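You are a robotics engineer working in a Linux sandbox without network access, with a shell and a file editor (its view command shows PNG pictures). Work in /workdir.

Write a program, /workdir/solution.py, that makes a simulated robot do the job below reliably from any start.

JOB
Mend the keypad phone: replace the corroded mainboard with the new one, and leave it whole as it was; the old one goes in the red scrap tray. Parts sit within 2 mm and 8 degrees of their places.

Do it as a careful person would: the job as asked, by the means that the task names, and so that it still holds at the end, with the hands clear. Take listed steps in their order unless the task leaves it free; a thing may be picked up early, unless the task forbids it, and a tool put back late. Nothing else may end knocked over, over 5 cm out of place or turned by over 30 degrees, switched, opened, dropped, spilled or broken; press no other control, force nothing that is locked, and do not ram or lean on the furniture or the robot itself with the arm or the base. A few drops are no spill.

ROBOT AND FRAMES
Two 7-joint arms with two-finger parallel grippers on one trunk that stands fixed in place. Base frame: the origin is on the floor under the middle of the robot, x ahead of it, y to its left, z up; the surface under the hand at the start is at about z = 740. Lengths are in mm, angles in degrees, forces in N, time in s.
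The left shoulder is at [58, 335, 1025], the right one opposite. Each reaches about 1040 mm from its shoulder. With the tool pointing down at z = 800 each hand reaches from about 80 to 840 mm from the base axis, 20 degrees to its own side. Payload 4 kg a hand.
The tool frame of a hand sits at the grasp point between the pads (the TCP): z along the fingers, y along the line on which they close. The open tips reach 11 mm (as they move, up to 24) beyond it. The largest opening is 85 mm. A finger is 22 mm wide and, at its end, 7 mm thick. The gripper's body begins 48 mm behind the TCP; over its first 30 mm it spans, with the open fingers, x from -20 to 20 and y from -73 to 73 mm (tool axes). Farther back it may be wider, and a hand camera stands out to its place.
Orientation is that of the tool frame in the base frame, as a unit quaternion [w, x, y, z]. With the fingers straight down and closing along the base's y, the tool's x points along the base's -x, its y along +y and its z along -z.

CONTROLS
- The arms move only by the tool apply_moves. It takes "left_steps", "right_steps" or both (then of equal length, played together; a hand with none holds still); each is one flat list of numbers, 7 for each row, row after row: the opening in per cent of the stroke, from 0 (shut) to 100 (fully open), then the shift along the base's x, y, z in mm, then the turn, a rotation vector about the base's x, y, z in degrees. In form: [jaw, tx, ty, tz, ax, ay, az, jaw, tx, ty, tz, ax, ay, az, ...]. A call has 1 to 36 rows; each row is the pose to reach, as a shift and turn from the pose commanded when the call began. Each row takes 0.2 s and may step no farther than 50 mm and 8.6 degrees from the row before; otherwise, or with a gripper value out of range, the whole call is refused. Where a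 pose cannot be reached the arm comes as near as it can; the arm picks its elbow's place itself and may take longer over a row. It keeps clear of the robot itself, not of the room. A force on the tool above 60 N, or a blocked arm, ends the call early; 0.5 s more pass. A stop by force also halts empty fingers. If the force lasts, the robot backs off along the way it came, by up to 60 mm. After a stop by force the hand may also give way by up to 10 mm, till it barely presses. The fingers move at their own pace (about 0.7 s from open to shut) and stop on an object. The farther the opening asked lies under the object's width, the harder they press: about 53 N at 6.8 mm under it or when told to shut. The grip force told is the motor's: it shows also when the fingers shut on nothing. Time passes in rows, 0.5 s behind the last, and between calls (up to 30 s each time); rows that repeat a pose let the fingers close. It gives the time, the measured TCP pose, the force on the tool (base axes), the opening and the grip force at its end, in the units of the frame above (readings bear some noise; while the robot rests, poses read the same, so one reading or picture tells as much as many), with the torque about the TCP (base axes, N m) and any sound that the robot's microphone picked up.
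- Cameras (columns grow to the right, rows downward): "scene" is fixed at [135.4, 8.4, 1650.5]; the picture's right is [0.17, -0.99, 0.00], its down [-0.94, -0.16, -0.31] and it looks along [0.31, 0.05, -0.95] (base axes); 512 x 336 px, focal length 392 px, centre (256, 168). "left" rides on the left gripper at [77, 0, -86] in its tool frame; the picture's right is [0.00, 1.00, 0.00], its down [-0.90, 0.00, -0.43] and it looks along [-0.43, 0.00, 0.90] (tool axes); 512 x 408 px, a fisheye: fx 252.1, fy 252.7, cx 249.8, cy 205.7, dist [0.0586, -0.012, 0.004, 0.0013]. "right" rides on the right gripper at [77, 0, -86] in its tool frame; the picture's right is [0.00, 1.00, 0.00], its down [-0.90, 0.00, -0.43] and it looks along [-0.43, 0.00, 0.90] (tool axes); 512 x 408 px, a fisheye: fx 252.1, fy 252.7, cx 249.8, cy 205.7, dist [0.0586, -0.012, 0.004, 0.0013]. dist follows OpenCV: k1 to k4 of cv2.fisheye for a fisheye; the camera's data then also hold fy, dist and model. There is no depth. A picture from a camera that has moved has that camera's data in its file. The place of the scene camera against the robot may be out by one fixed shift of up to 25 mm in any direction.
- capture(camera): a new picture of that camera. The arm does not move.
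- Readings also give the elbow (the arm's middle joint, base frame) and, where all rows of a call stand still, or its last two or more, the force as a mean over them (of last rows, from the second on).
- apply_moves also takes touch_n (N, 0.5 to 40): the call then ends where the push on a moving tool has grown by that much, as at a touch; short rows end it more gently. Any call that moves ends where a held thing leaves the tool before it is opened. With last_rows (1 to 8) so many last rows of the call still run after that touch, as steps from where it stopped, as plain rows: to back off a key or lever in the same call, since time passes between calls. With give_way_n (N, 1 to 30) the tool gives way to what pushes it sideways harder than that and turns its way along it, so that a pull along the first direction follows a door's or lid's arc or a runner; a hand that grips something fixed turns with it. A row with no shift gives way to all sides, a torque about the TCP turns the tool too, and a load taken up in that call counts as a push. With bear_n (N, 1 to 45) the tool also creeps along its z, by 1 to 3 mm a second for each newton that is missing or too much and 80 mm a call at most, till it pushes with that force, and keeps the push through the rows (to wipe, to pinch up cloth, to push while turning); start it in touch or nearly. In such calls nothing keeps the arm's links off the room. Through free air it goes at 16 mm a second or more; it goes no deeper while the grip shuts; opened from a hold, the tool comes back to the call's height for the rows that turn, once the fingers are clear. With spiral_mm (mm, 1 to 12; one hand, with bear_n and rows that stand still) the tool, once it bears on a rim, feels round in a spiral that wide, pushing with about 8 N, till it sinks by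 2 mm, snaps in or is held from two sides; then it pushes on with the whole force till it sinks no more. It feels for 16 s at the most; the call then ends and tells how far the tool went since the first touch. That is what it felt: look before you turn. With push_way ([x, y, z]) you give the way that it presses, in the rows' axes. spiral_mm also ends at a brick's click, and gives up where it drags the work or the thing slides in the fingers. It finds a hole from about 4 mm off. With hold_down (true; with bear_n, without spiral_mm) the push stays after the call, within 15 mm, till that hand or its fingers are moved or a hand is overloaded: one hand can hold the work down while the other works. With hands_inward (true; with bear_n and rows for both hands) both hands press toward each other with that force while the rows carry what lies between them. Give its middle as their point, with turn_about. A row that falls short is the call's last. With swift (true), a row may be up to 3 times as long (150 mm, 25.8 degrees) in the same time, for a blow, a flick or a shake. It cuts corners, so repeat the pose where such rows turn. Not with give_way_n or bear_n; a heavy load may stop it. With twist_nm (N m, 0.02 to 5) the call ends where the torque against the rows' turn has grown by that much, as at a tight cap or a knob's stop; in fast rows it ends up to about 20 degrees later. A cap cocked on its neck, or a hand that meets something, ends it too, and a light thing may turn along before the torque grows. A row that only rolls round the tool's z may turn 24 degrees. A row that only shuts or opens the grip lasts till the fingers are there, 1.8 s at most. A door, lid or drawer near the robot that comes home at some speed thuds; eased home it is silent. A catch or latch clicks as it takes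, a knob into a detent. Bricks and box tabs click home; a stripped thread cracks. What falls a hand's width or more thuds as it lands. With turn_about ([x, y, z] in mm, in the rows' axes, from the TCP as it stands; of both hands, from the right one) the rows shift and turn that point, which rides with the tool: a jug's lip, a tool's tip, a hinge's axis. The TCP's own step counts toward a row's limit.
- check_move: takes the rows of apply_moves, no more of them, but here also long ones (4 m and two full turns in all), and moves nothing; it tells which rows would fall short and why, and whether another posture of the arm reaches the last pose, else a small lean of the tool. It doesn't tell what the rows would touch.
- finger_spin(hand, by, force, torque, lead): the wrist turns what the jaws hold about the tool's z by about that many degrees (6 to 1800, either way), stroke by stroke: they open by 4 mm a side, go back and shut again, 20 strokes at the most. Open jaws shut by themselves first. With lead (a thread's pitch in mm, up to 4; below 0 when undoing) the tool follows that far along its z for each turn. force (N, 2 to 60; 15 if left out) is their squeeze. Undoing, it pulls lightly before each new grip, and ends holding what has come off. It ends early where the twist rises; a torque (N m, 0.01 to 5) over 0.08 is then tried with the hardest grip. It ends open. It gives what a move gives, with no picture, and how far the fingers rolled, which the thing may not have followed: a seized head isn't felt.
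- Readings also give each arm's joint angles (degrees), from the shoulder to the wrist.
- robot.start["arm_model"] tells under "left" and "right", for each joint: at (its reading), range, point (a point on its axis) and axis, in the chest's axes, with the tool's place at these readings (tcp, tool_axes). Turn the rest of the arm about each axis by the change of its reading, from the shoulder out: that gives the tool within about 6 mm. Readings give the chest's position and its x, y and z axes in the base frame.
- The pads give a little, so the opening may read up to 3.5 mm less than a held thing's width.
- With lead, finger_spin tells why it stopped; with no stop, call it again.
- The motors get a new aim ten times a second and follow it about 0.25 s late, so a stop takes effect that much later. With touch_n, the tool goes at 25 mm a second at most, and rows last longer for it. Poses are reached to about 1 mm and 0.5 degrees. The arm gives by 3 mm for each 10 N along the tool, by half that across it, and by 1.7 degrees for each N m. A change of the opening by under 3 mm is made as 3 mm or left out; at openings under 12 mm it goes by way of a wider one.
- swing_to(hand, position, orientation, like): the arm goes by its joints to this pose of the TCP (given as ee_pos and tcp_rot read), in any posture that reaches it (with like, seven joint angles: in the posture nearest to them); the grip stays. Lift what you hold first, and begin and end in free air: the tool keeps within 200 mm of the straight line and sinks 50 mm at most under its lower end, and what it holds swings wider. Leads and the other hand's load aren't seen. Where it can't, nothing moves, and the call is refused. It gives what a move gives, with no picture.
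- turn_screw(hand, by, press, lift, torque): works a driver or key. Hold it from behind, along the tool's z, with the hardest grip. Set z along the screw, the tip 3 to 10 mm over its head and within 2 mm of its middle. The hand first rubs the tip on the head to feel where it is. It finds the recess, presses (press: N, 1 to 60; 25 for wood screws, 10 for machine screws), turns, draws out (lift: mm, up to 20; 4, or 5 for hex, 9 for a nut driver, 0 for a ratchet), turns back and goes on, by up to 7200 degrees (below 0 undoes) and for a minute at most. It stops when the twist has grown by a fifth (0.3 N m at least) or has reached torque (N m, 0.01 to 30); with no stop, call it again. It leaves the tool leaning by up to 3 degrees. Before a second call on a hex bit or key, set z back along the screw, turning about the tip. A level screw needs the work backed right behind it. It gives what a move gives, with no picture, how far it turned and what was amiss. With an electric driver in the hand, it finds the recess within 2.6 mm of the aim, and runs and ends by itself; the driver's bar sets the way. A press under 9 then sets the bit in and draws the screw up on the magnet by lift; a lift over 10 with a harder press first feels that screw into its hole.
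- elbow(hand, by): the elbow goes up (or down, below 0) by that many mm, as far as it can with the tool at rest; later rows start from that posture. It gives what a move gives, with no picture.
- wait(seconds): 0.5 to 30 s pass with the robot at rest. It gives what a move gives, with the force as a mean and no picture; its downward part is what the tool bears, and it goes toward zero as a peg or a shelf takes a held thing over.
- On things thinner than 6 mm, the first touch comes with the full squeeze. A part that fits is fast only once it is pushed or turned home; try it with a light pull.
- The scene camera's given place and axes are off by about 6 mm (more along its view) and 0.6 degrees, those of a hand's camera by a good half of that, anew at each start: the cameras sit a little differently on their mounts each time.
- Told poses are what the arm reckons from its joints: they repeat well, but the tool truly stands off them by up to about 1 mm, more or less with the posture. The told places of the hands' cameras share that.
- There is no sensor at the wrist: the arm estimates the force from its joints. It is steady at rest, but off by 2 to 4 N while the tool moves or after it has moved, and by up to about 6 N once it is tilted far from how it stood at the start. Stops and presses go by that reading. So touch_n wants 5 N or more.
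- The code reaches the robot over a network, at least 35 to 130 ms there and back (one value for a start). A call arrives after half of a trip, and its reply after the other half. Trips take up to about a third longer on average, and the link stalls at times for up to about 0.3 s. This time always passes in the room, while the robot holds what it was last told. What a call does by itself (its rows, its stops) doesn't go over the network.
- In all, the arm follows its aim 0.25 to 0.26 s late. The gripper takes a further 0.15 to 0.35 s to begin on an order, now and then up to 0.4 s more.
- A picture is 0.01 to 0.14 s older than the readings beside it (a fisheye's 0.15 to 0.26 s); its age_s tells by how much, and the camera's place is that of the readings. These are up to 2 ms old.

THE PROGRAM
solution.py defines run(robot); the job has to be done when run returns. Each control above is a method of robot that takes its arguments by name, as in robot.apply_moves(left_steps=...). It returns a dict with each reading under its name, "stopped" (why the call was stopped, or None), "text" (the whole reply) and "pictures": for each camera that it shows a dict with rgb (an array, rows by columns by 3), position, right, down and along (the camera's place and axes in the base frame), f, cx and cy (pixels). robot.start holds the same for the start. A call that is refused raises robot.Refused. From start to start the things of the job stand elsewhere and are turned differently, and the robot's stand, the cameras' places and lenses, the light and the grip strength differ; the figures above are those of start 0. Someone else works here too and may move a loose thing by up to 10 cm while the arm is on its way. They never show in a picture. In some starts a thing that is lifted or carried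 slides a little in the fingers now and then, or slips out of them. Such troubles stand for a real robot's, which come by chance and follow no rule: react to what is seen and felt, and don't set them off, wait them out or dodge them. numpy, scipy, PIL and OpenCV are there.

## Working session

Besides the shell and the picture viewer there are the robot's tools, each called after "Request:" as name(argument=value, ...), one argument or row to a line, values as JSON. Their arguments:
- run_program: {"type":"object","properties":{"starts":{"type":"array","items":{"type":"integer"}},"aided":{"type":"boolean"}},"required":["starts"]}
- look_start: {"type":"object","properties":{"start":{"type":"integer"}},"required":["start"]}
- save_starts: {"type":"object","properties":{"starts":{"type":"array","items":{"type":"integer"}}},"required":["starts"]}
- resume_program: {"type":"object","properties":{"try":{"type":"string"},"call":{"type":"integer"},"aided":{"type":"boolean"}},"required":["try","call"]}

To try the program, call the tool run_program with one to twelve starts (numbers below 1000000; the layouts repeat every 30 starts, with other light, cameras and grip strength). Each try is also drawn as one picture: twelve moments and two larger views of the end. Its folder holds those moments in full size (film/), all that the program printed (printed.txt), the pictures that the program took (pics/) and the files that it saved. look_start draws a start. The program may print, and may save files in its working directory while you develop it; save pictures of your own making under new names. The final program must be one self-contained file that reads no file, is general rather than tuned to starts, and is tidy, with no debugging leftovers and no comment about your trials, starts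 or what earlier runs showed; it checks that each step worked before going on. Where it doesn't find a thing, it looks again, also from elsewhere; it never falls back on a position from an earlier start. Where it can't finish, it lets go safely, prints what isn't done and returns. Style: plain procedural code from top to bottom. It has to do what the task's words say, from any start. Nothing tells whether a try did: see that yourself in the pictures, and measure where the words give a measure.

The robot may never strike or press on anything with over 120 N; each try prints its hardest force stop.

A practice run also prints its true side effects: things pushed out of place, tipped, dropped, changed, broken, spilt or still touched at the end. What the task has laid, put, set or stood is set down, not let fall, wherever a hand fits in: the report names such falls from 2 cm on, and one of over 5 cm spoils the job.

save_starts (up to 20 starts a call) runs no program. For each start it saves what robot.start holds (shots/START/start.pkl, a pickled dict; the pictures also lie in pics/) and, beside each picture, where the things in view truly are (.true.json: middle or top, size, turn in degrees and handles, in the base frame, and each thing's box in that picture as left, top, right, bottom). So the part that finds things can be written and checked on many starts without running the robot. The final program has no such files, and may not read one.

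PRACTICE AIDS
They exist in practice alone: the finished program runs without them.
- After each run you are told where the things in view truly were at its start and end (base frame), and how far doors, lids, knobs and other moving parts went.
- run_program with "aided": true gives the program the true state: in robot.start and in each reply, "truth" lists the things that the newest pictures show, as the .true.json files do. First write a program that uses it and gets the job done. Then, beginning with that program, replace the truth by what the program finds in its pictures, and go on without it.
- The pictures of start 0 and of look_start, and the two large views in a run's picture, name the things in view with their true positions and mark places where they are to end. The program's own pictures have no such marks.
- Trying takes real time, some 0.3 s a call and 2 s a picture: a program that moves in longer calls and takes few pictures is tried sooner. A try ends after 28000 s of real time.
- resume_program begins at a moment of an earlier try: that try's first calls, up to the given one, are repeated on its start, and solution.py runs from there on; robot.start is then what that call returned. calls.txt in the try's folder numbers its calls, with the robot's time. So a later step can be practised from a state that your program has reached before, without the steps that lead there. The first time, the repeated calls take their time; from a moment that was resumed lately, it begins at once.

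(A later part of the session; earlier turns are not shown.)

```bash
cd /workdir; ls; ls dev; cat dev/main.py
```

```text
dev
pics
runs
shots
solution.py
start0
base.py
e1.py
e10.py
e11.py
e12.py
e13.py
e14.py
e15.py
e16.py
e17.py
e2.py
e3.py
e4.py
e5.py
e6.py
e7.py
e8.py
e9.py
hook.py
kin.py
main.py
off.py
t1.py
t2.py
t3.py
view.py
vis.py
x1.py
x2.py
x3.py
"""Replace the corroded mainboard of the keypad phone that lies in the vice.

The left hand handles every part and measures it with its own camera; the right hand holds the vice down while
snapped parts are pulled off. Poses are 4 x 4 matrices (mm). A part's origin is the middle of its foot and the
vice's is the middle of its plate; their x runs from the keypad end to the camera end of the phone.
"""
import cv2
import numpy as np
from numpy.linalg import inv, norm
from scipy.optimize import least_squares
from scipy.spatial.transform import Rotation


class Mishap(Exception):
    """A step went wrong; it is begun again with a fresh look."""


class GiveUp(Exception):
    """The job cannot be carried on."""


# ---------------------------------------------------------------------------------------------------- geometry

def pose(x=0, y=0, z=0, yaw=0, pitch=0, roll=0):
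    T = np.eye(4)
    T[:3, :3] = Rotation.from_euler("ZYX", [yaw, pitch, roll], degrees=True).as_matrix()
    T[:3, 3] = x, y, z
    return T


def numbers(T):
    """x, y, z, yaw, pitch and roll of a pose."""
    return np.r_[T[:3, 3], Rotation.from_matrix(T[:3, :3]).as_euler("ZYX", degrees=True)]


def apply(T, points):
    return np.asarray(points) @ T[:3, :3].T + T[:3, 3]


def edge(a, b, z, near_z):
    """Points along an edge that has the thing on its left: x, y, z, outward normal, and the height at which
    the edge shows when its side faces the camera (NaN where it is of no use then)."""
    a, b = np.array(a, float), np.array(b, float)
    count = max(5, int(norm(b - a) / 2))
    out = np.array([b[1] - a[1], a[0] - b[0], 0]) / norm(b - a)
    return np.c_[np.linspace(a, b, count), np.tile([z, *out, near_z], (count, 1))]


def outline(length, width, z, corner, near_z=None):
    x, y, near_z = length / 2, width / 2, z if near_z is None else near_z
    return [edge((x, corner - y), (x, y - corner), z, near_z), edge((x - corner, y), (corner - x, y), z, near_z),
            edge((-x, y - corner), (-x, corner - y), z, near_z), edge((corner - x, -y), (x - corner, -y), z, near_z)]


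# ------------------------------------------------------------------------------------------------------ things

# Colour weights under which a thing is brighter than what lies around it.
BLUE, YELLOW, GREEN, RED = (-.5, -.5, 1), (.5, .5, -1), (-.5, 1, -.5), (1, -.5, -.5)
PALE, DARK = (0, .3, .7), (-.33, -.33, -.33)

PLATE = 758                             # height of the vice's plate, until it has been felt
MAT, TRAY_FLOOR, PAD = -12, -8, -4      # heights over the vice's plate
CARRY = 29                              # height of a carried part's foot over the plate


def thing(size, hue, corner, ahead=40, near_z=None, **more):
    """ahead is how far beyond the thing the camera stands for a view that has contrast but no glare."""
    return {"size": size, "hue": hue, "ahead": ahead, "edges": outline(*size, corner, near_z), **more}


# seat: what a part sits in, with its x and z there; tips: height of the fingertips over its foot in a grip;
# spot: where it waits on the mat; hold_at: x at which the vice is held down to pull off a part that snaps in;
# press_at: x and z of the point at which such a part is pressed home.
THINGS = {
    "battery cover": thing((73.8, 54, 8), BLUE, 8, ahead=20, seat=("mid frame", -25.4, 10), tips=1.8,
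                           spot=(100, 105), hold_at=40, press_at=(0, 8)),
    "camera cover": thing((49.8, 54, 8), BLUE, 8, ahead=8, seat=("mid frame", 37.1, 10), tips=1.8,
                          spot=(110, 195), hold_at=-30, press_at=(0, 8)),
    "battery": thing((56, 36, 6), YELLOW, 2, ahead=50, seat=("mid frame", -26, 10), tips=1.2, spot=(42, 195)),
    "ringer": thing((13, 18, 5.5), DARK, 1.5, ahead=65, near_z=0, seat=("mid frame", 27, 10), tips=.7,
                    spot=(-12, 195)),
    "mid frame": thing((124, 54, 10), PALE, 8, seat=("vice", 0, 5), tips=3, spot=(55, 275), hold_at=40,
                       press_at=(-12, 10)),
    "shield lid": thing((24, 28, 3.6), PALE, 1.5, ahead=22, seat=("new board", -24, 1.6), tips=.4, spot=(35, 105)),
    "small camera": thing((10, 10, 3.7), PALE, 1, ahead=16, seat=("new board", 47, 1.6), tips=.4, spot=(-5, 105)),
    "old board": thing((112, 46, 1.6), GREEN, 3, seat=("vice", 0, 7.4), tips=-2.3),
    "new board": thing((112, 46, 1.6), GREEN, 3, seat=("vice", 0, 7.4), tips=-2.7),
    "tray": thing((156, 96, 18), RED, 10, ahead=50),
    "phone": thing((123.6, 54, 23.2), BLUE, 8, near_z=np.nan),
    "vice": thing((138.6, 68.9, 3), YELLOW, 0, ahead=35),
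}
# The small camera's black barrel, and the outer edges of the vice's four yellow jaws.
THINGS["small camera"]["edges"] += [rows * [1, 1, 1, -1, -1, 1, 1] for rows in outline(7, 7, 8, 2.3, 3.7)]
THINGS["vice"]["edges"] = [edge(a, b, 3, 2.3) * [sx, sy, 1, sx, sy, 1, 1] for sx in (1, -1) for sy in (1, -1)
                           for a, b in (((69.3, 9.5), (69.3, 32.5)), ((67.5, 34.45), (44.5, 34.45)))]

TAKE_APART = ["battery cover", "camera cover", "battery", "ringer", "mid frame", "shield lid", "small camera"]
BUILD_UP = ["new board", "small camera", "shield lid", "mid frame", "ringer", "battery", "camera cover",
            "battery cover"]

state = {}      # the robot, its last readings, each hand's aim and opening, the camera's mount, what is held
where = {}      # the pose in which each thing was last seen or left
spots = {}      # where each part is laid down while it is out of the phone


def level(T):
    """The height of a pose over the vice's plate."""
    return T[2, 3] - where["vice"][2, 3]


def on_vice(name):
    return level(where[name]) > -1


def seat_pose(name):
    parent, x, z = THINGS[name]["seat"]
    return where[parent] @ pose(x, 0, z)


def lies_at(name, goal, distance, turn):
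    miss = numbers(inv(goal) @ where[name])
    return norm(miss[:3]) < distance and abs(miss[3]) < turn


# -------------------------------------------------------------------------------------------------------- arms

FINGERS_DOWN = pose(roll=180)           # the hand camera is then on the far side, looking back
CAMERA_OUT, CAMERA_UP = 77, 86
STROKE = 85


def tip_reach(opening):
    """How far the fingertips stand beyond the TCP; they move on an arc."""
    return np.sqrt(57.15 ** 2 - (opening / 2 - 5) ** 2) - 32.8


def tool(hand="left"):
    T = pose(*state["readings"][hand + "_ee_pos"])
    T[:3, :3] = Rotation.from_quat(np.roll(state["readings"][hand + "_tcp_rot"], -1)).as_matrix()
    return T


def opening():
    return state["readings"]["left_opening"]


def tip_height():
    return tool()[2, 3] - tip_reach(opening())


def gripping(name):
    return state["readings"]["left_grip_force"] > 4 and abs(opening() - THINGS[name]["size"][1]) < 2.5


def heard(sound):
    return any(line.startswith("heard") and sound in line for line in state["readings"]["text"].splitlines())


def play(hand, steps, **options):
    """Run rows of shift and turn with the hand's present opening. Tells whether the call was stopped."""
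    rows = np.c_[np.full(len(steps), min(100, state[hand + " jaw"] / STROKE * 100)), steps]
    state["readings"] = state["robot"].apply_moves(**{hand + "_steps": rows.ravel().tolist()}, **options)
    if state["held"] and not gripping(state["held"]):
        name, state["held"], state["left aim"] = state["held"], None, tool()
        where[name] = tool() @ inv(state["grip"])
        where[name][2, 3] = where["vice"][2, 3] + MAT
        raise Mishap("it slipped out of the fingers")
    return bool(state["readings"]["stopped"])


def move(goal, hand="left", jaw=None, step=40, rest=1, **options):
    """Go straight to a pose. Tells whether the hand got there without being stopped."""
    aim = state[hand + " aim"]
    if jaw is not None:
        state[hand + " jaw"] = jaw
    way = np.r_[goal[:3, 3] - aim[:3, 3], Rotation.from_matrix(goal[:3, :3] @ aim[:3, :3].T).as_rotvec(degrees=True)]
    count = int(max(norm(way[:3]) / step, norm(way[3:]) / 8)) + 1
    share = np.r_[np.arange(1, count + 1) / count, np.ones(rest)]
    for first in range(0, len(share), 36):
        stopped = play(hand, np.outer(share[first:first + 36] - min(first / count, 1), way), **options)
        if stopped:
            break
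    # The joints stick a little, so only half of a small miss is taken for a lasting offset.
    now = tool(hand)
    arrived = not stopped and norm(now[:3, 3] - goal[:3, 3]) < 3
    state[hand + " aim"] = pose(*(now[:3, 3] - goal[:3, 3]) / 2) @ goal if arrived else now
    return arrived


def settle(goal):
    """Go to a pose close by and correct what is left over."""
    for _ in range(4):
        move(goal, step=10)
        miss = np.abs(tool()[:3, 3] - goal[:3, 3])
        if miss[:2].max() < .55 and miss[2] < .25:
            break


def nudge(up):
    """Shift the left hand's aim up or down; in contact the arm's springiness turns that into a force."""
    count = int(abs(up) / 2) + 1
    stopped = play("left", np.outer(np.r_[1:count + 1, count] / count, [0, 0, up, 0, 0, 0]))
    state["left aim"] = tool() if stopped else pose(z=up) @ state["left aim"]


def feel_down(depth):
    """Lower the left hand slowly. Tells whether it touched something."""
    move(pose(z=-depth) @ state["left aim"], step=1, touch_n=6)
    return bool(state["readings"]["stopped"])


def wiggle(radius):
    """Circle outward and back, so that a part which bears on the rim of its seat drops in."""
    radii = radius * np.r_[np.linspace(.6, 1, 8), np.ones(8), np.linspace(1, 0, 8), 0]
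    angles = np.arange(len(radii)) * np.pi / 4
    play("left", np.c_[radii * np.cos(angles), radii * np.sin(angles), np.zeros((len(radii), 4))])


def set_fingers(width):
    state["left jaw"] = width
    play("left", np.zeros((4, 6)))


def clear_height(width):
    """The height of the TCP at which the fingers, and what they hold, pass over everything on the mat."""
    return where["vice"][2, 3] + CARRY + (state["grip"][2, 3] if state["held"] else 8 + tip_reach(width))


def rise():
    short = clear_height(opening()) - state["left aim"][2, 3]
    if short > 2:
        move(pose(z=short) @ state["left aim"], step=8, rest=0)


def travel(goal, jaw=None):
    """Go up, across and down to a pose and come to rest there. Tells whether the hand got there."""
    rise()
    if goal[1, 3] < where["vice"][1, 3] - 40:
        station_right("away")
    above = pose(z=max(0, clear_height(state["left jaw"] if jaw is None else jaw) - goal[2, 3])) @ goal
    arrived = move(above, jaw=jaw, step=25 if state["held"] else 45, rest=2)
    if arrived and above[2, 3] > goal[2, 3]:
        arrived = move(goal, step=4, rest=2, touch_n=8)
    return arrived


def holding_pose(x):
    """The right hand leaning away from the left, a corner of its shut fingertips on the vice's plate."""
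    return where["vice"] @ pose(x, -46, yaw=105 if x > 0 else 90, pitch=-55, roll=180) @ pose(11, 0, -tip_reach(0))


def station_right(station):
    """Swing the right hand to where it is "ready" to hold the vice, or "away" from the left hand's work."""
    if station == state["station"]:
        return
    if station == "ready":
        goal, posture = pose(0, -130, 110) @ holding_pose(10), [5, 40, 0, 105, -60, 68, 143]
    else:
        goal, posture = pose(*where["vice"][:3, 3] + [20, -430, 240], pitch=180), [0, 15, 0, 98, 0, 68, 172]
    turn = np.roll(Rotation.from_matrix(goal[:3, :3]).as_quat(), 1)
    state["readings"] = state["robot"].swing_to(hand="right", position=goal[:3, 3].tolist(),
                                                orientation=turn.tolist(), like=posture)
    state["right aim"], state["station"] = tool("right"), station


def hold_vice(x):
    goal = holding_pose(x)
    move(pose(0, -35, 25) @ goal, "right", jaw=0)
    move(pose(z=3) @ goal, "right", step=15)
    play("right", np.zeros((8, 6)), bear_n=15, push_way=[0, .1, -1], hold_down=True)
    state["right aim"] = tool("right")


def let_vice_go():
    move(pose(0, -10, 20) @ tool("right"), "right", step=10)
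    move(pose(0, -110, 110) @ holding_pose(10), "right")


# ------------------------------------------------------------------------------------------------------ vision

def make_view(picture):
    told = np.eye(4)
    told[:3] = np.c_[picture["right"], picture["down"], picture["along"], picture["position"]]
    rgb = cv2.GaussianBlur(picture["rgb"].astype(np.float32), (0, 0), .5)
    return dict(picture, told=told, rgb=rgb, blocks=[])


def box(T, size, margin):
    half = np.array(size[:2]) / 2 + margin
    return T, np.r_[-half, 0], np.r_[half, size[2] + margin]


def take_view():
    """A picture of the left camera, with boxes round the fingers and the palm, which hide part of it."""
    view = make_view(state["robot"].capture(camera="left")["pictures"]["left"])
    gap, end = opening() / 2, tip_reach(opening()) + 1
    view["blocks"] = [(tool(), (-13, gap, -60), (13, gap + 12, end)), (tool(), (-13, -gap - 12, -60), (13, -gap, end)),
                      (tool(), (-20, gap, -60), (20, 75, -10)), (tool(), (-20, -75, -60), (20, -gap, -10)),
                      (tool(), (-40, -75, -100), (40, 75, -42))]
    if state["held"]:
        view["blocks"].append(box(tool() @ inv(state["grip"]), THINGS[state["held"]]["size"], 3))
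    return view


def camera(view):
    return view["told"] @ state["mount"]


def project(view, points):
    x, y, z = np.moveaxis(apply(inv(camera(view)), points), -1, 0)
    if view.get("model") == "fisheye":
        radius = np.hypot(x, y) + 1e-9
        angle = np.arctan2(radius, z)
        scale = angle * np.polyval([*view["dist"][::-1], 1], angle ** 2) / radius
    else:
        scale = 1 / z
    return np.stack([view["cx"] + view["f"] * scale * x, view["cy"] + view.get("fy", view["f"]) * scale * y], -1)


def shade(view, points, hue):
    u, v = np.moveaxis(project(view, points).astype(np.float32), -1, 0)
    return cv2.remap(view["rgb"], u, v, cv2.INTER_CUBIC, borderMode=cv2.BORDER_REPLICATE) @ np.float32(hue)


def in_sight(view, points, blocks=()):
    u, v = np.moveaxis(project(view, points), -1, 0)
    rows, columns = view["rgb"].shape[:2]
    clear = (u > 3) & (u < columns - 4) & (v > 3) & (v < rows - 4) & (np.hypot(u - view["cx"], v - view["cy"]) < 258)
    for T, low, high in [*view["blocks"], *blocks]:
        start = apply(inv(T), points)
        way = apply(inv(T), camera(view)[:3, 3]) - start + 1e-9
        a, b = (low - start) / way, (high - start) / way
        clear &= np.maximum(np.minimum(a, b).max(-1), 0) >= np.minimum(np.maximum(a, b).min(-1), 1)
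    return clear


def pixel_size(view, T):
    return norm(camera(view)[:3, 3] - T[:3, 3]) / view["f"]


def search(view, name, around, radius, turn):
    """Slide a thing's outline over the picture, on the level of a pose and within a radius and a turn of it.
< truncated lines 380-402 >
...v2.getRotationMatrix2D((inner, inner), -yaw, 1), best.shape)
        yaws[score > best] = yaw
        best = np.maximum(best, score)
    found = []
    for _ in range(3):
        _, score, _, (x, y) = cv2.minMaxLoc(best)
        found.append((score, around @ pose((x - inner) * cell, (y - inner) * cell, yaw=yaws[y, x])))
        cv2.circle(best, (x, y), int(width / cell), 0, -1)
    return found


def find_edges(view, name, T, reach):
    """Look for the thing's edges within reach (mm) of where the pose puts them. Gives for each edge in sight its
    points, the pixels where they show, the direction across the edge there, and whether they do show."""
    model = THINGS[name]
    blocks = [box(T, THINGS["phone"]["size"], 2)] if name == "vice" else []
    offsets = np.arange(-reach, reach + .01, .05)
    marks = []
    for rows in model["edges"]:
        points, out = rows[:, :3].copy(), T[:3, :3] @ rows[0, 3:6]
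        ray = camera(view)[:3, 3] - apply(T, points[0])
        if ray @ out > .05 * ray[2]:
            points[:, 2] = rows[0, 6]
        if np.isnan(points[0, 2]):
            continue
        points = points[in_sight(view, apply(T, points) + [[out], [-out / 2]], blocks).all(0)]
        if len(points) < 4:
            continue
        lines = apply(T, points)[:, None] + offsets[:, None] * out
        span = .6 * pixel_size(view, T) * out
        fall = shade(view, lines - span, model["hue"]) - shade(view, lines + span, model["hue"])
        fall = cv2.blur(fall, (5, 3), borderType=cv2.BORDER_REPLICATE)
        peak = np.argmax(fall * (1 - .3 * (offsets / reach) ** 2), 1)
        at = lines[np.arange(len(peak)), peak]
        pixels = project(view, at)
        across = (project(view, at + np.cross(T[:3, 2], out)) - pixels)[:, ::-1] * [1, -1]
        shows = (fall.max(1) > 3) & (peak > 0) & (peak < len(offsets) - 1)
        marks.append((view, points, pixels, across / norm(across, axis=1)[:, None], shows))
    return marks


def misfits(marks, T):
    return [((project(view, apply(T, points)) - pixels) * across).sum(1) * shows
            for view, points, pixels, across, shows in marks]


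def solve(marks, guess, slack, tolerance):
    """The pose that best explains the marks. slack tells how far each of its six numbers may be out; six more
    let the camera's mount be corrected too."""
    slack, mount = np.pad(np.array(slack, float), (0, 12 - len(slack))), state["mount"]

    def adopt(values):
        change = slack.copy()
        change[slack > 0] *= values
        state["mount"] = mount @ pose(*change[6:])
        return guess @ pose(*change[:6])

    return adopt(least_squares(lambda values: np.concatenate(misfits(marks, adopt(values)) + [values]),
                               np.zeros(np.count_nonzero(slack)), loss="cauchy", f_scale=tolerance, max_nfev=20).x)


def fit(views, name, T, slack=(5, 5, 0, 5), reaches=(2.5, 1.3, .9)):
    """Fit a thing's pose to its edges in the pictures. Gives the pose and how well all edges agree, from 0 to 1."""
    for reach in reaches:
        marks = [mark for view in views for mark in find_edges(view, name, T, reach)]
        if len(marks) < 3:
            return T, 0
        T = solve(marks, T, slack, reach / 2)
    shares = [np.mean((np.abs(misfit) < .8) & mark[4]) for misfit, mark in zip(misfits(marks, T), marks)]
    return T, np.mean(shares) - np.std(shares)


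# ------------------------------------------------------------------------------------------------ finding things

def survey():
    """Find the phone, the new board and the tray roughly, with the right arm out of the way for a second look."""
    wanted = (("vice", "phone", 0), ("new board", "new board", PAD), ("tray", "tray", MAT))
    for eye in ("scene", "scene", "left", "scene"):
        view = make_view(state["robot"].capture(camera=eye)["pictures"][eye])
        for name, model, height in wanted:
            if name not in where:
                score, T = search(view, model, pose(430, 0, PLATE + height), 330, 20)[0]
                if score > .65:
                    where[name] = T
        if "vice" in where:
            station_right("away")
        if len(where) == len(wanted):
            return
    raise GiveUp("the phone, the new board or the tray was not found")


def calibrate():
    """Measure the vice and the left camera's true place on the hand together, from views all round the phone.
    This also turns the hand to its working posture. The plate's height is then taken by touch."""
    way = 1 if state["readings"]["left_joint angles"][6] > 0 else -1
    views = []
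    for x, z, yaw in ((0, 132, 180), (0, 132, -90 * way), (0, 132, 0), (-55, 200, 0), (-30, 77, 0)):
        move(where["vice"] @ pose(x, 0, z, yaw) @ FINGERS_DOWN, jaw=STROKE, rest=2)
        views.append(take_view())
    marks = []
    for view in views:
        T = search(view, "phone", where["vice"], 60, 20)[0][1]
        T, quality = fit([view], "phone", T, (5, 5, 10, 3), (4, 2, 1))
        if quality > .5:
            marks += find_edges(view, "phone", T, 1.5)
    if len(marks) < 9:
        raise GiveUp("the phone was not found")
    T[2, 3] = where["vice"][2, 3]
    T = solve(marks, T, (10, 10, 0, 3, 0, 0, 5, 5, 8, 1, 1, 1), 5)
    slack = (5, 5, 0, 2, 0, 0, 3, 3, 3, .5, .5, .5)
    where["vice"], quality = fit(views, "vice", T, slack)
    if quality < .5:
        raise GiveUp("the vice was not found")
    if not travel(where["vice"] @ pose(z=8 + tip_reach(78)) @ FINGERS_DOWN, 78) or not feel_down(16):
        raise GiveUp("the vice's plate was not felt")
    where["vice"][2, 3] = tip_height()
    where["vice"], _ = fit(views, "vice", where["vice"], slack)


def view_from(name, T, higher=0):
    """Take a picture of the place T from where the thing shows best."""
    model = THINGS[name]
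    x, y, z = T[:3, 3] + [model["ahead"] - CAMERA_OUT, 0, model["size"][2] + 135 - CAMERA_UP + higher]
    jaw = None if state["held"] else STROKE
    travel(pose(x, y, max(z, clear_height(STROKE))) @ FINGERS_DOWN, jaw)
    return take_view()


def note(name, T):
    """Keep a thing's new pose; what rides on the vice goes along with it."""
    if name == "vice":
        shift = T @ inv(where["vice"])
        where.update({other: shift @ where[other] for other in where if on_vice(other)})
    where[name] = T


def look(name, around):
    """Look closely at one place. Tells whether the thing is there."""
    view = view_from(name, around)
    score, T = search(view, name, around, 6 if level(around) > 1 else 15, 15)[0]
    T, quality = fit([view], name, T)
    if score > .4 and quality > .45:
        note(name, T)
        return True
    return False


def covers(name, T):
    """Whether a place lies within the outline of a thing."""
    return (np.abs(apply(inv(where[name]), T[:3, 3]))[:2] < np.array(THINGS[name]["size"][:2]) / 2).all()


def locate(name):
    """Measure a thing where it is expected; if it is not there, search the surroundings from several places."""
    if name != "vice" and on_vice(name):
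        locate("vice")
    if look(name, where[name]):
        return
    print(f"The {name} is not where it was; searching.")
    heights = {"vice": [0], "tray": [MAT]}.get(name, [MAT, PAD, 0, 9, 15, 23])
    for x, y in ((0, 0), (0, 80), (0, -80), (-70, 0), (60, 0), (0, 160), (0, -160)):
        place = pose(x, y) @ where[name]
        place[0, 3] = min(place[0, 3], where["vice"][0, 3] + 130)
        view = view_from(name, place, 0 if state["held"] else 90)
        found = []
        for height in heights:
            found += search(view, name, pose(z=height - level(place)) @ place, 120, 45)
        found = [(score, T) for score, T in found if (level(T) > -1) == (name == "vice" or covers("vice", T))]
        for score, T in sorted(found, key=lambda candidate: -candidate[0])[:3]:
            if score > .45 and look(name, T):
                return
    raise GiveUp(f"the {name} was not found")


# ----------------------------------------------------------------------------------------------- handling parts

def open_width(name):
    return THINGS[name]["size"][1] + (5 if name == "old board" else 7.5)


def pick(name):
    """Grip a part across its width and lift it; a part that is snapped in is pulled off with the vice held down."""
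    part, T = THINGS[name], where[name]
    width, snapped = part["size"][1], name in state["snapped"]
    goal = T @ pose(z=part["tips"] + tip_reach(width)) @ FINGERS_DOWN
    if snapped:
        station_right("ready")
    spots.setdefault(name, T)
    if on_vice(name):
        travel(pose(z=clear_height(open_width(name)) - goal[2, 3]) @ goal, open_width(name))
        seen, quality = fit([take_view()], "vice", where["vice"])
        if quality < .2 or not lies_at("vice", seen, 3, 3):
            raise Mishap("the vice has moved")
        if not move(pose(z=1.5) @ goal, step=3, touch_n=7):
            raise Mishap("something is in the fingers' way")
    else:
        if not travel(pose(z=4) @ goal, open_width(name)) or not feel_down(level(T) - MAT + 10):
            raise Mishap("the fingers did not come down beside it")
        # Where the fingers stand on the mat, that touch gives a truer height than the arm's own reckoning.
        error = tip_height() - where["vice"][2, 3] - MAT
        if abs(error) < 1.5:
            T, goal = pose(z=error) @ T, pose(z=error) @ goal
        goal[2, 3] = max(goal[2, 3], tip_height() + tip_reach(width) + .4)
    settle(goal)
    set_fingers(width - (8 if "press_at" in part else 4))
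    if not gripping(name):
        set_fingers(open_width(name))
        raise Mishap("the fingers did not get hold of it")
    # The fingers centre the part and square it up, but along its length it stays as it was seen.
    x, _, z = apply(inv(T), tool()[:3, 3])
    state["held"], state["grip"] = name, pose(x, 0, z) @ FINGERS_DOWN
    if snapped:
        pull_off(name)
    rise()


def pull_off(name):
    start = tool()[2, 3]
    try:
        hold_vice(THINGS[name]["hold_at"])
        for _ in range(12):
            nudge(1.5)
            if heard("pop") or tool()[2, 3] > start + 3:
                state["snapped"].remove(name)
                state["left aim"] = tool()
                return
        move(tool(), step=5)
        release()
        raise Mishap("it did not come off")
    finally:
        let_vice_go()


def release():
    name, state["held"] = state["held"], None
    where[name] = tool() @ inv(state["grip"])
    set_fingers(open_width(name))
    rise()


def lay_down(place):
    """Set the held part down by touch at a place on the mat, on a pad or in the tray."""
    name, goal = state["held"], place @ state["grip"]
    if travel(pose(z=max(PAD - level(place), 0) + 4) @ goal):
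        feel_down(level(tool() @ inv(state["grip"])) - MAT + 4)
    release()
    height = min((MAT, TRAY_FLOOR, PAD, level(place)), key=lambda height: abs(height - level(where[name])))
    where[name] = pose(z=height - level(place)) @ place


def insert(name):
    """Lower the held part into its seat and let go. If it does not sink in, it is taken back to its spot."""
    locate("vice")
    goal = seat_pose(name) @ state["grip"]
    proud = 1.1 if "press_at" in THINGS[name] else 0
    if travel(pose(z=9) @ goal):
        settle(pose(z=9) @ goal)
        for radius in (1.4, 1.4, 2.2, 2.2):
            feel_down(tool()[2, 3] - goal[2, 3] + 3)
            nudge(-1.2)
            wiggle(radius)
            if abs(tool()[2, 3] - goal[2, 3] - proud) < .7:
                release()
                where[name] = seat_pose(name)
                return
    lay_down(spots[name])
    raise Mishap("it did not go into its seat")


def press_home(name):
    """Press a seated part with the shut fingertips until it snaps in. Tells whether it did."""
    x, z = THINGS[name]["press_at"]
    goal = where[name] @ pose(x, 0, z + tip_reach(0)) @ FINGERS_DOWN
    if travel(pose(z=6) @ goal, 0) and feel_down(9) and tool()[2, 3] < goal[2, 3] + 3:
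        for _ in range(9):
            if heard("snap"):
                state["snapped"].add(name)
                break
            nudge(-2)
    rise()
    return name in state["snapped"]


# ----------------------------------------------------------------------------------------------------- the job

def is_parked(name):
    return norm((where[name] - spots[name])[:2, 3]) < 10


def park(name):
    lay_down(spots[name])


def is_scrapped(name):
    if on_vice(name):
        return False
    locate("tray")
    corners = apply(inv(where["tray"]) @ where[name], [(x, y, 0) for x in (-56, 56) for y in (-23, 23)])
    return (np.abs(corners[:, :2]) < (74, 44)).all()


def scrap(name):
    locate("tray")
    lay_down(where["tray"] @ pose(z=TRAY_FLOOR - MAT))


def is_fitted(name):
    return lies_at(name, seat_pose(name), 1.8, 6) and ("press_at" not in THINGS[name] or press_home(name))


def handle(name, put, is_done):
    """Look at a part, and pick it up and put it, until it is seen to be where it belongs."""
    for _ in range(7):
        try:
            locate(name)
            if is_done(name):
                return
            pick(name)
            put(name)
        except Mishap as mishap:
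            print(f"The {name}: {mishap}.")
    raise GiveUp(f"the {name} could not be brought to its place")


def prepare():
    """Find the bench's things, and work out where the phone's parts sit and where they will wait."""
    survey()
    rough = where["vice"][:3, 3].copy()
    calibrate()
    for name in ("new board", "tray"):
        where[name][:3, 3] += where["vice"][:3, 3] - rough
    for name in ["old board", *TAKE_APART[::-1]]:
        parent, x, z = THINGS[name]["seat"]
        where[name] = where[parent.replace("new", "old")] @ pose(x, 0, z)
    spots.update({name: where["vice"] @ pose(*THINGS[name]["spot"], MAT) for name in TAKE_APART})
    spots["old board"] = where["old board"]
    state["snapped"] = {name for name in TAKE_APART if "press_at" in THINGS[name]}


def run(robot):
    state.update(robot=robot, readings=robot.start, held=None, station=None, mount=np.eye(4))
    for hand in ("left", "right"):
        state[hand + " aim"], state[hand + " jaw"] = tool(hand), robot.start[hand + "_opening"]
    steps = [(f"take out the {name}", name, park, is_parked) for name in TAKE_APART]
    steps += [("put the old board in the scrap tray", "old board", scrap, is_scrapped)]
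    steps += [(f"fit the {name}", name, insert, is_fitted) for name in BUILD_UP]
    try:
        prepare()
        while steps:
            handle(*steps[0][1:])
            steps.pop(0)
        print("The phone has its new board and is whole again; the old board lies in the scrap tray.")
    except (GiveUp, robot.Refused) as reason:
        print(f"Stopped: {reason}. Not done: {', '.join(step[0] for step in steps)}.")
        if state["held"]:
            lay_down(spots[state["held"]])
    move(pose(z=150) @ state["left aim"])
```

```bash
cd /workdir; cat dev/hook.py; cat dev/x3.py; cat dev/off.py; cat dev/kin.py
```

```text
# ---- debugging hook
import pickle, time as _time
np.set_printoptions(precision=1, suppress=True, linewidth=200)
DBG = dict(n=0, truth=[], save=True)
TN = {"battery cover": "battery cover", "camera cover": "camera cover", "mid frame": "mid frame", "shield lid": "shield",
      "small camera": "small cam", "old board": "corroded", "new board": "new main", "tray": "scrap tray", "vice": "phone vice", "ringer": "ringer"}
def _t(): return '%6.0f' % state["readings"]["time_s"]
def _truth(name):
    for t in DBG["truth"]:
        if "centre" not in t: continue
        if (name == "battery" and "batt" in t["name"] and "cover" not in t["name"]) or TN.get(name, "?") in t["name"]:
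            return t
def _err(name, T):
    t = _truth(name)
    if not t: return 'no truth'
    return 'err %5.1f %5.1f z %4.1f yaw %4.1f tilt %s' % (T[0, 3] - t["centre"][0], T[1, 3] - t["centre"][1], T[2, 3] - t["foot_top_z"][0] - 12 * (name == "vice"), (numbers(T)[3] - t["yaw"] - 90 + 180) % 360 - 180, t["tilt"])
class _Robot:
    def __init__(s, r): s.r = r; s.start = r.start; s.Refused = r.Refused
    def __getattr__(s, k):
        f = getattr(s.r, k)
        def g(**kw):
            out = f(**kw)
            if k == "capture":
                DBG["truth"] = out.get("truth") or []; DBG["pic"] = out["pictures"][kw["camera"]]
            else:
                for l in out["text"].splitlines():
                    if l.startswith("heard") and not any(x in l for x in ("pop", "snap")): print(_t(), '   SOUND', l)
                if out["stopped"] and not ("touch_n" in kw and "touch" in out["stopped"]): print(_t(), '   STOPPED', out["stopped"][:150])
            return out
        return g
_take_view = take_view
def take_view():
    v = _take_view(); DBG["n"] += 1
    if DBG["save"]:
        pickle.dump(dict(pic=DBG["pic"], truth=DBG["truth"], r={k: x for k, x in state["readings"].items() if k not in ("pictures", "truth")},
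                         mount=state["mount"], where=dict(where), held=state["held"], grip=state.get("grip")), open('v%03d.pkl' % DBG["n"], 'wb'))
    return v
_search, _fit = search, fit
def search(*a):
    o = _search(*a); DBG["score"] = o[0][0]; return o
def fit(*a):
    o = _fit(*a); DBG["q"] = o[1]; DBG["T"] = o[0]; return o
_look = look
def look(name, around):
    ok = _look(name, around)
    print(_t(), 'v%03d look %-13s %s s %.2f q %.2f' % (DBG["n"], name, 'ok' if ok else 'NO', DBG["score"], DBG["q"]), 'd', numbers(inv(around) @ DBG["T"])[[0, 1, 3]], 'lvl %.1f' % level(around), _err(name, DBG["T"]), flush=True)
    return ok
_calibrate = calibrate
def calibrate():
    _calibrate(); print(_t(), 'calibrated q %.2f' % DBG["q"], numbers(state["mount"]), numbers(where["vice"]), _err("vice", where["vice"]), flush=True)
_pick = pick
def pick(name):
    _pick(name); print(_t(), '     picked', name, 'grip', state["grip"][:3, 3], 'tips %.1f' % (state["grip"][2, 3] - tip_reach(opening())), 'op', opening(), 'g', state["readings"]["left_grip_force"], 'q %.2f' % DBG["q"], flush=True)
_wiggle = wiggle
def wiggle(r):
    name = state["held"]; g = seat_pose(name) @ state["grip"]; a = (tool() - g)[:3, 3]; _wiggle(r)
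    print(_t(), '     wiggle', name, a, '->', (tool() - g)[:3, 3], 'F', state["readings"]["left_wrist_force"], flush=True)
_release = release
def release():
    name = state["held"]; print(_t(), '     release', name, 'lvl %.1f' % level(tool() @ inv(state["grip"]))); _release()
_nudge = nudge
def nudge(up):
    a = tool()[2, 3]; _nudge(up)
    if up != -1.2: print('[%.1f %.0fN%s]' % (level(tool()) - tip_reach(opening()), state["readings"]["left_wrist_force"][2], ' pop' * heard("pop") + ' snap' * heard("snap")), end='\n' if heard("pop") or heard("snap") else ' ')
_run = run
def run(robot):
    _run(_Robot(robot)); print(_t(), 'end')

def run(robot):
    np.set_printoptions(precision=1, suppress=True, linewidth=200)
    state.update(robot=robot, readings=robot.start, held=None, station=None, mount=np.eye(4))
    for hand in ("left", "right"):
        state[hand + " aim"], state[hand + " jaw"] = tool(hand), robot.start[hand + "_opening"]
    V=where['vice']=pose(379.5,64.1,758.3)
    move(pose(0,-10,60)@tool('right'),'right'); station_right('ready')
    R=lambda:state['readings']
    def who():
        p=robot.capture(camera='right')['truth']; print('  ',{t['name']:(t['foot_top_z'],t['tilt']) for t in p if t['name'] in('front shell','mid frame','phone vice')})
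    for tips,gx in ((8.2,GX),(1.2,max(GX,-28))):
        g=V@pose(gx,0,tips+tip_reach(54))@FINGERS_DOWN
        travel(g,62); settle(g); set_fingers(46)
        if HOLD is not None: hold_vice(HOLD)
        g=tool(); f0=np.array(R()['left_wrist_force']); t0=np.array(R()['left_wrist_torque'])
        for i in range(N):
            play('left',np.array([STEP]*3),turn_about=ABOUT)
            print('F',np.array(R()['left_wrist_force'])-f0,'T',(np.array(R()['left_wrist_torque'])-t0).round(2).tolist(),numbers(tool()@FINGERS_DOWN)[[2,4,5]]-[g[2,3],0,0],[l for l in R()['text'].split('\n') if 'heard' in l],R()['stopped'] or '',opening())
            if heard('pop') or R()['stopped']: break
        who(); state['left aim']=tool(); move(pose(z=28)@g,step=5); who(); let_vice_go()
        if tips>5:
            move(pose(55,275,28)@g); feel_down(45); set_fingers(62); rise()
import sys,pickle,glob; sys.path.insert(0,'dev')
import main; from main import *
from view import save,tile
np.set_printoptions(precision=2,suppress=True,linewidth=200)
state['mount']=np.eye(4)
class Fake:
    def capture(s,camera): return {'pictures':{'left':s.pic}}
state['robot']=Fake()
def ld(f):
    d=pickle.load(open(f,'rb')); state['robot'].pic=d['pic']; state['readings']=d['r']; v=take_view(); v['d']=d; v['tool']=tool(); return v
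def truth(v,n): return [t for t in v['d']['truth'] if n in t['name']][0]
def rect(v,T,cx,cy,z,w,h,s,name=None):
    a=cx+h/2-(np.arange(int(h*s))+.5)/s; b=cy+w/2-(np.arange(int(w*s))+.5)/s
    P=apply(T,np.stack(np.broadcast_arrays(a[:,None],b[None,:],z),-1))
    im=np.clip(np.dstack([shade(v,P,e) for e in np.eye(3)]),0,255).astype(np.uint8)
    if name:
        for r in np.vstack(THINGS[name]['edges']): cv2.circle(im,(int((cy+w/2-r[1])*s-.5),int((cx+h/2-r[0])*s-.5)),1,(255,0,0),-1)
    return im
def calib(vs):
    state['mount']=np.eye(4)
    c=truth(vs[0],'vice')['centre']; V=pose(c[0],c[1],758)
    marks=[]; qs=[]
    for v in vs:
        sc,T=search(v,'phone',V@pose(20,-15),45,10)[0]
        T,q=fit([v],'phone',T,(5,5,10,3),(4,2,1)); qs.append(q)
        marks+=find_edges(v,'phone',T,1.5)
    T[2,3]=758; T=solve(marks,T,(10,10,0,3,0,0,5,5,8,1,1,1),5)
    T,q=fit(vs,'phone',T,(5,5,0,2,0,0,3,3,3,.5,.5,.5)); m1=numbers(state['mount']); T1=T
    T,q2=fit(vs,'vice',T,(5,5,0,2,0,0,3,3,3,.5,.5,.5))
    return T,V,qs,q,q2,m1,T1
import numpy as np, pickle
from scipy.spatial.transform import Rotation as Rot
from scipy.optimize import least_squares
def fk(m,q,chest=np.array([0,0,1024.8])):
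    R=Rot.identity(); t=np.zeros(3); pts=[]
    for a,p,ax,qi in zip(m['at'],m['point'],m['axis'],q):
        p=np.array(p); pts.append(R.apply(p)+t+chest)
        r=Rot.from_rotvec(np.array(ax)*np.radians(qi-a)); t=t+R.apply(p-r.apply(p)); R=R*r
    return R.apply(m['tcp'])+t+chest, R*Rot.from_matrix(np.array(m['tool_axes']).T), np.array(pts)
def ik(m,p,R,q0,j3=0):
    def f(q):
        a,b,_=fk(m,q); return np.r_[a-p,(b*R.inv()).as_rotvec()*300,(q[2]-j3)*1]
    s=least_squares(f,q0); return s.x,s.cost
def holder(p,tilt,yaw):
    t=np.radians(tilt)
    zt=np.array([0,np.sin(t),-np.cos(t)]); xt=np.array([0,np.cos(t),np.sin(t)])
    R=Rot.from_euler('z',-yaw,degrees=True)*Rot.from_matrix(np.stack([xt,np.cross(zt,xt),zt],1))
    return np.array(p)-R.apply([-11,0,24.2]),R
DOWN=Rot.from_quat([0,1,0,0])
```

```bash
cd /workdir; sed -n 372,410p dev/main.py; cat dev/view.py; ls runs | tail -20; ls runs/023_start9 | head -80
```

```text
        cv2.circle(best, (x, y), int(width / cell), 0, -1)
    return found


def find_edges(view, name, T, reach):
    """Look for the thing's edges within reach (mm) of where the pose puts them. Gives for each edge in sight its
    points, the pixels where they show, the direction across the edge there, and whether they do show."""
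    model = THINGS[name]
    blocks = [box(T, THINGS["phone"]["size"], 2)] if name == "vice" else []
    offsets = np.arange(-reach, reach + .01, .05)
    marks = []
    for rows in model["edges"]:
        points, out = rows[:, :3].copy(), T[:3, :3] @ rows[0, 3:6]
        ray = camera(view)[:3, 3] - apply(T, points[0])
        if ray @ out > .05 * ray[2]:
            points[:, 2] = rows[0, 6]
        if np.isnan(points[0, 2]):
            continue
        points = points[in_sight(view, apply(T, points) + [[out], [-out / 2]], blocks).all(0)]
        if len(points) < 4:
            continue
        lines = apply(T, points)[:, None] + offsets[:, None] * out
        span = .6 * pixel_size(view, T) * out
        fall = shade(view, lines - span, model["hue"]) - shade(view, lines + span, model["hue"])
        fall = cv2.blur(fall, (5, 3), borderType=cv2.BORDER_REPLICATE)
        peak = np.argmax(fall * (1 - .3 * (offsets / reach) ** 2), 1)
        at = lines[np.arange(len(peak)), peak]
        pixels = project(view, at)
        across = (project(view, at + np.cross(T[:3, 2], out)) - pixels)[:, ::-1] * [1, -1]
        shows = (fall.max(1) > 3) & (peak > 0) & (peak < len(offsets) - 1)
        marks.append((view, points, pixels, across / norm(across, axis=1)[:, None], shows))
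    return marks


def misfits(marks, T):
    return [((project(view, apply(T, points)) - pixels) * across).sum(1) * shows
            for view, points, pixels, across, shows in marks]


import sys, pickle, numpy as np, cv2
def project(pic, P):
    P=np.asarray(P,float)-pic['position']
    x,y,z=P@pic['right'],P@pic['down'],P@pic['along']
    if pic.get('model')=='fisheye':
        r=np.hypot(x,y)+1e-9; t=np.arctan2(r,z); k=pic['dist']; t2=t*t
        td=t*(1+t2*(k[0]+t2*(k[1]+t2*(k[2]+t2*k[3]))))
        return np.stack([pic['cx']+pic['f']*td*x/r, pic['cy']+pic['fy']*td*y/r],-1)
    return np.stack([pic['cx']+pic['f']*x/z, pic['cy']+pic['f']*y/z],-1)
def plane(pic,c,u,v,w,h,s):
    a=(np.arange(int(w*s))+.5)/s-w/2; b=(np.arange(int(h*s))+.5)/s-h/2
    P=np.array(c,float)+a[None,:,None]*np.array(u)+b[:,None,None]*np.array(v)
    m=project(pic,P).astype(np.float32)
    return cv2.remap(pic['rgb'],m[...,0],m[...,1],cv2.INTER_CUBIC)
def load(f): return pickle.load(open(f,'rb'))['pic']
def save(f,im): cv2.imwrite(f,im[...,::-1])
def tile(ims,n):
    h=max(i.shape[0] for i in ims); w=max(i.shape[1] for i in ims)
    ims=[np.pad(i,((0,h-i.shape[0]),(0,w-i.shape[1]),(0,0))) for i in ims]
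    while len(ims)%n: ims.append(np.zeros_like(ims[0]))
    return np.vstack([np.hstack(ims[i:i+n]) for i in range(0,len(ims),n)])
def up(im,s): return cv2.resize(im,None,fx=s,fy=s,interpolation=cv2.INTER_CUBIC)
def top(pic,c,w,h,s,grid=0):
    # x up, y to the left
    im=plane(pic,c,(0,-1,0),(-1,0,0),w,h,s)
    if grid:
        im=im.copy()
        for y in np.arange(np.ceil((c[1]-w/2)/grid)*grid,c[1]+w/2,grid):
            u=int(round((c[1]+w/2-y)*s-.5)); cv2.line(im,(u,0),(u,8),(255,255,0),1); cv2.putText(im,f'{y:.0f}',(u-10,20),0,0.35,(255,255,0))
            for x in np.arange(np.ceil((c[0]-h/2)/grid)*grid,c[0]+h/2,grid):
                v=int(round((c[0]+h/2-x)*s-.5)); cv2.circle(im,(u,v),1,(255,0,0),-1)
        for x in np.arange(np.ceil((c[0]-h/2)/grid)*grid,c[0]+h/2,grid):
            v=int(round((c[0]+h/2-x)*s-.5)); cv2.putText(im,f'{x:.0f}',(2,v+4),0,0.35,(255,255,0))
    return im
023_start15
023_start26
023_start9
024_start0
024_start1
024_start15
024_start2
024_start26
024_start3
024_start4
024_start9
025_start1
025_start4
025_start9
026_start1
026_start4
026_start9
027_start9
028_start9
029_start9
calls.txt
film
film.png
pics
printed.txt
solution.py
v001.pkl
v002.pkl
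v003.pkl
v004.pkl
v005.pkl
v006.pkl
v007.pkl
v008.pkl
v009.pkl
v010.pkl
v011.pkl
v012.pkl
v013.pkl
v014.pkl
v015.pkl
v016.pkl
v017.pkl
v018.pkl
v019.pkl
v020.pkl
v021.pkl
v022.pkl
v023.pkl
v024.pkl
v025.pkl
v026.pkl
v027.pkl
v028.pkl
v029.pkl
v030.pkl
v031.pkl
v032.pkl
v033.pkl
v034.pkl
v035.pkl
v036.pkl
v037.pkl
v038.pkl
v039.pkl
v040.pkl
v041.pkl
v042.pkl
v043.pkl
v044.pkl
v045.pkl
v046.pkl
v047.pkl
v048.pkl
v049.pkl
v050.pkl
v051.pkl
v052.pkl
v053.pkl
v054.pkl
```

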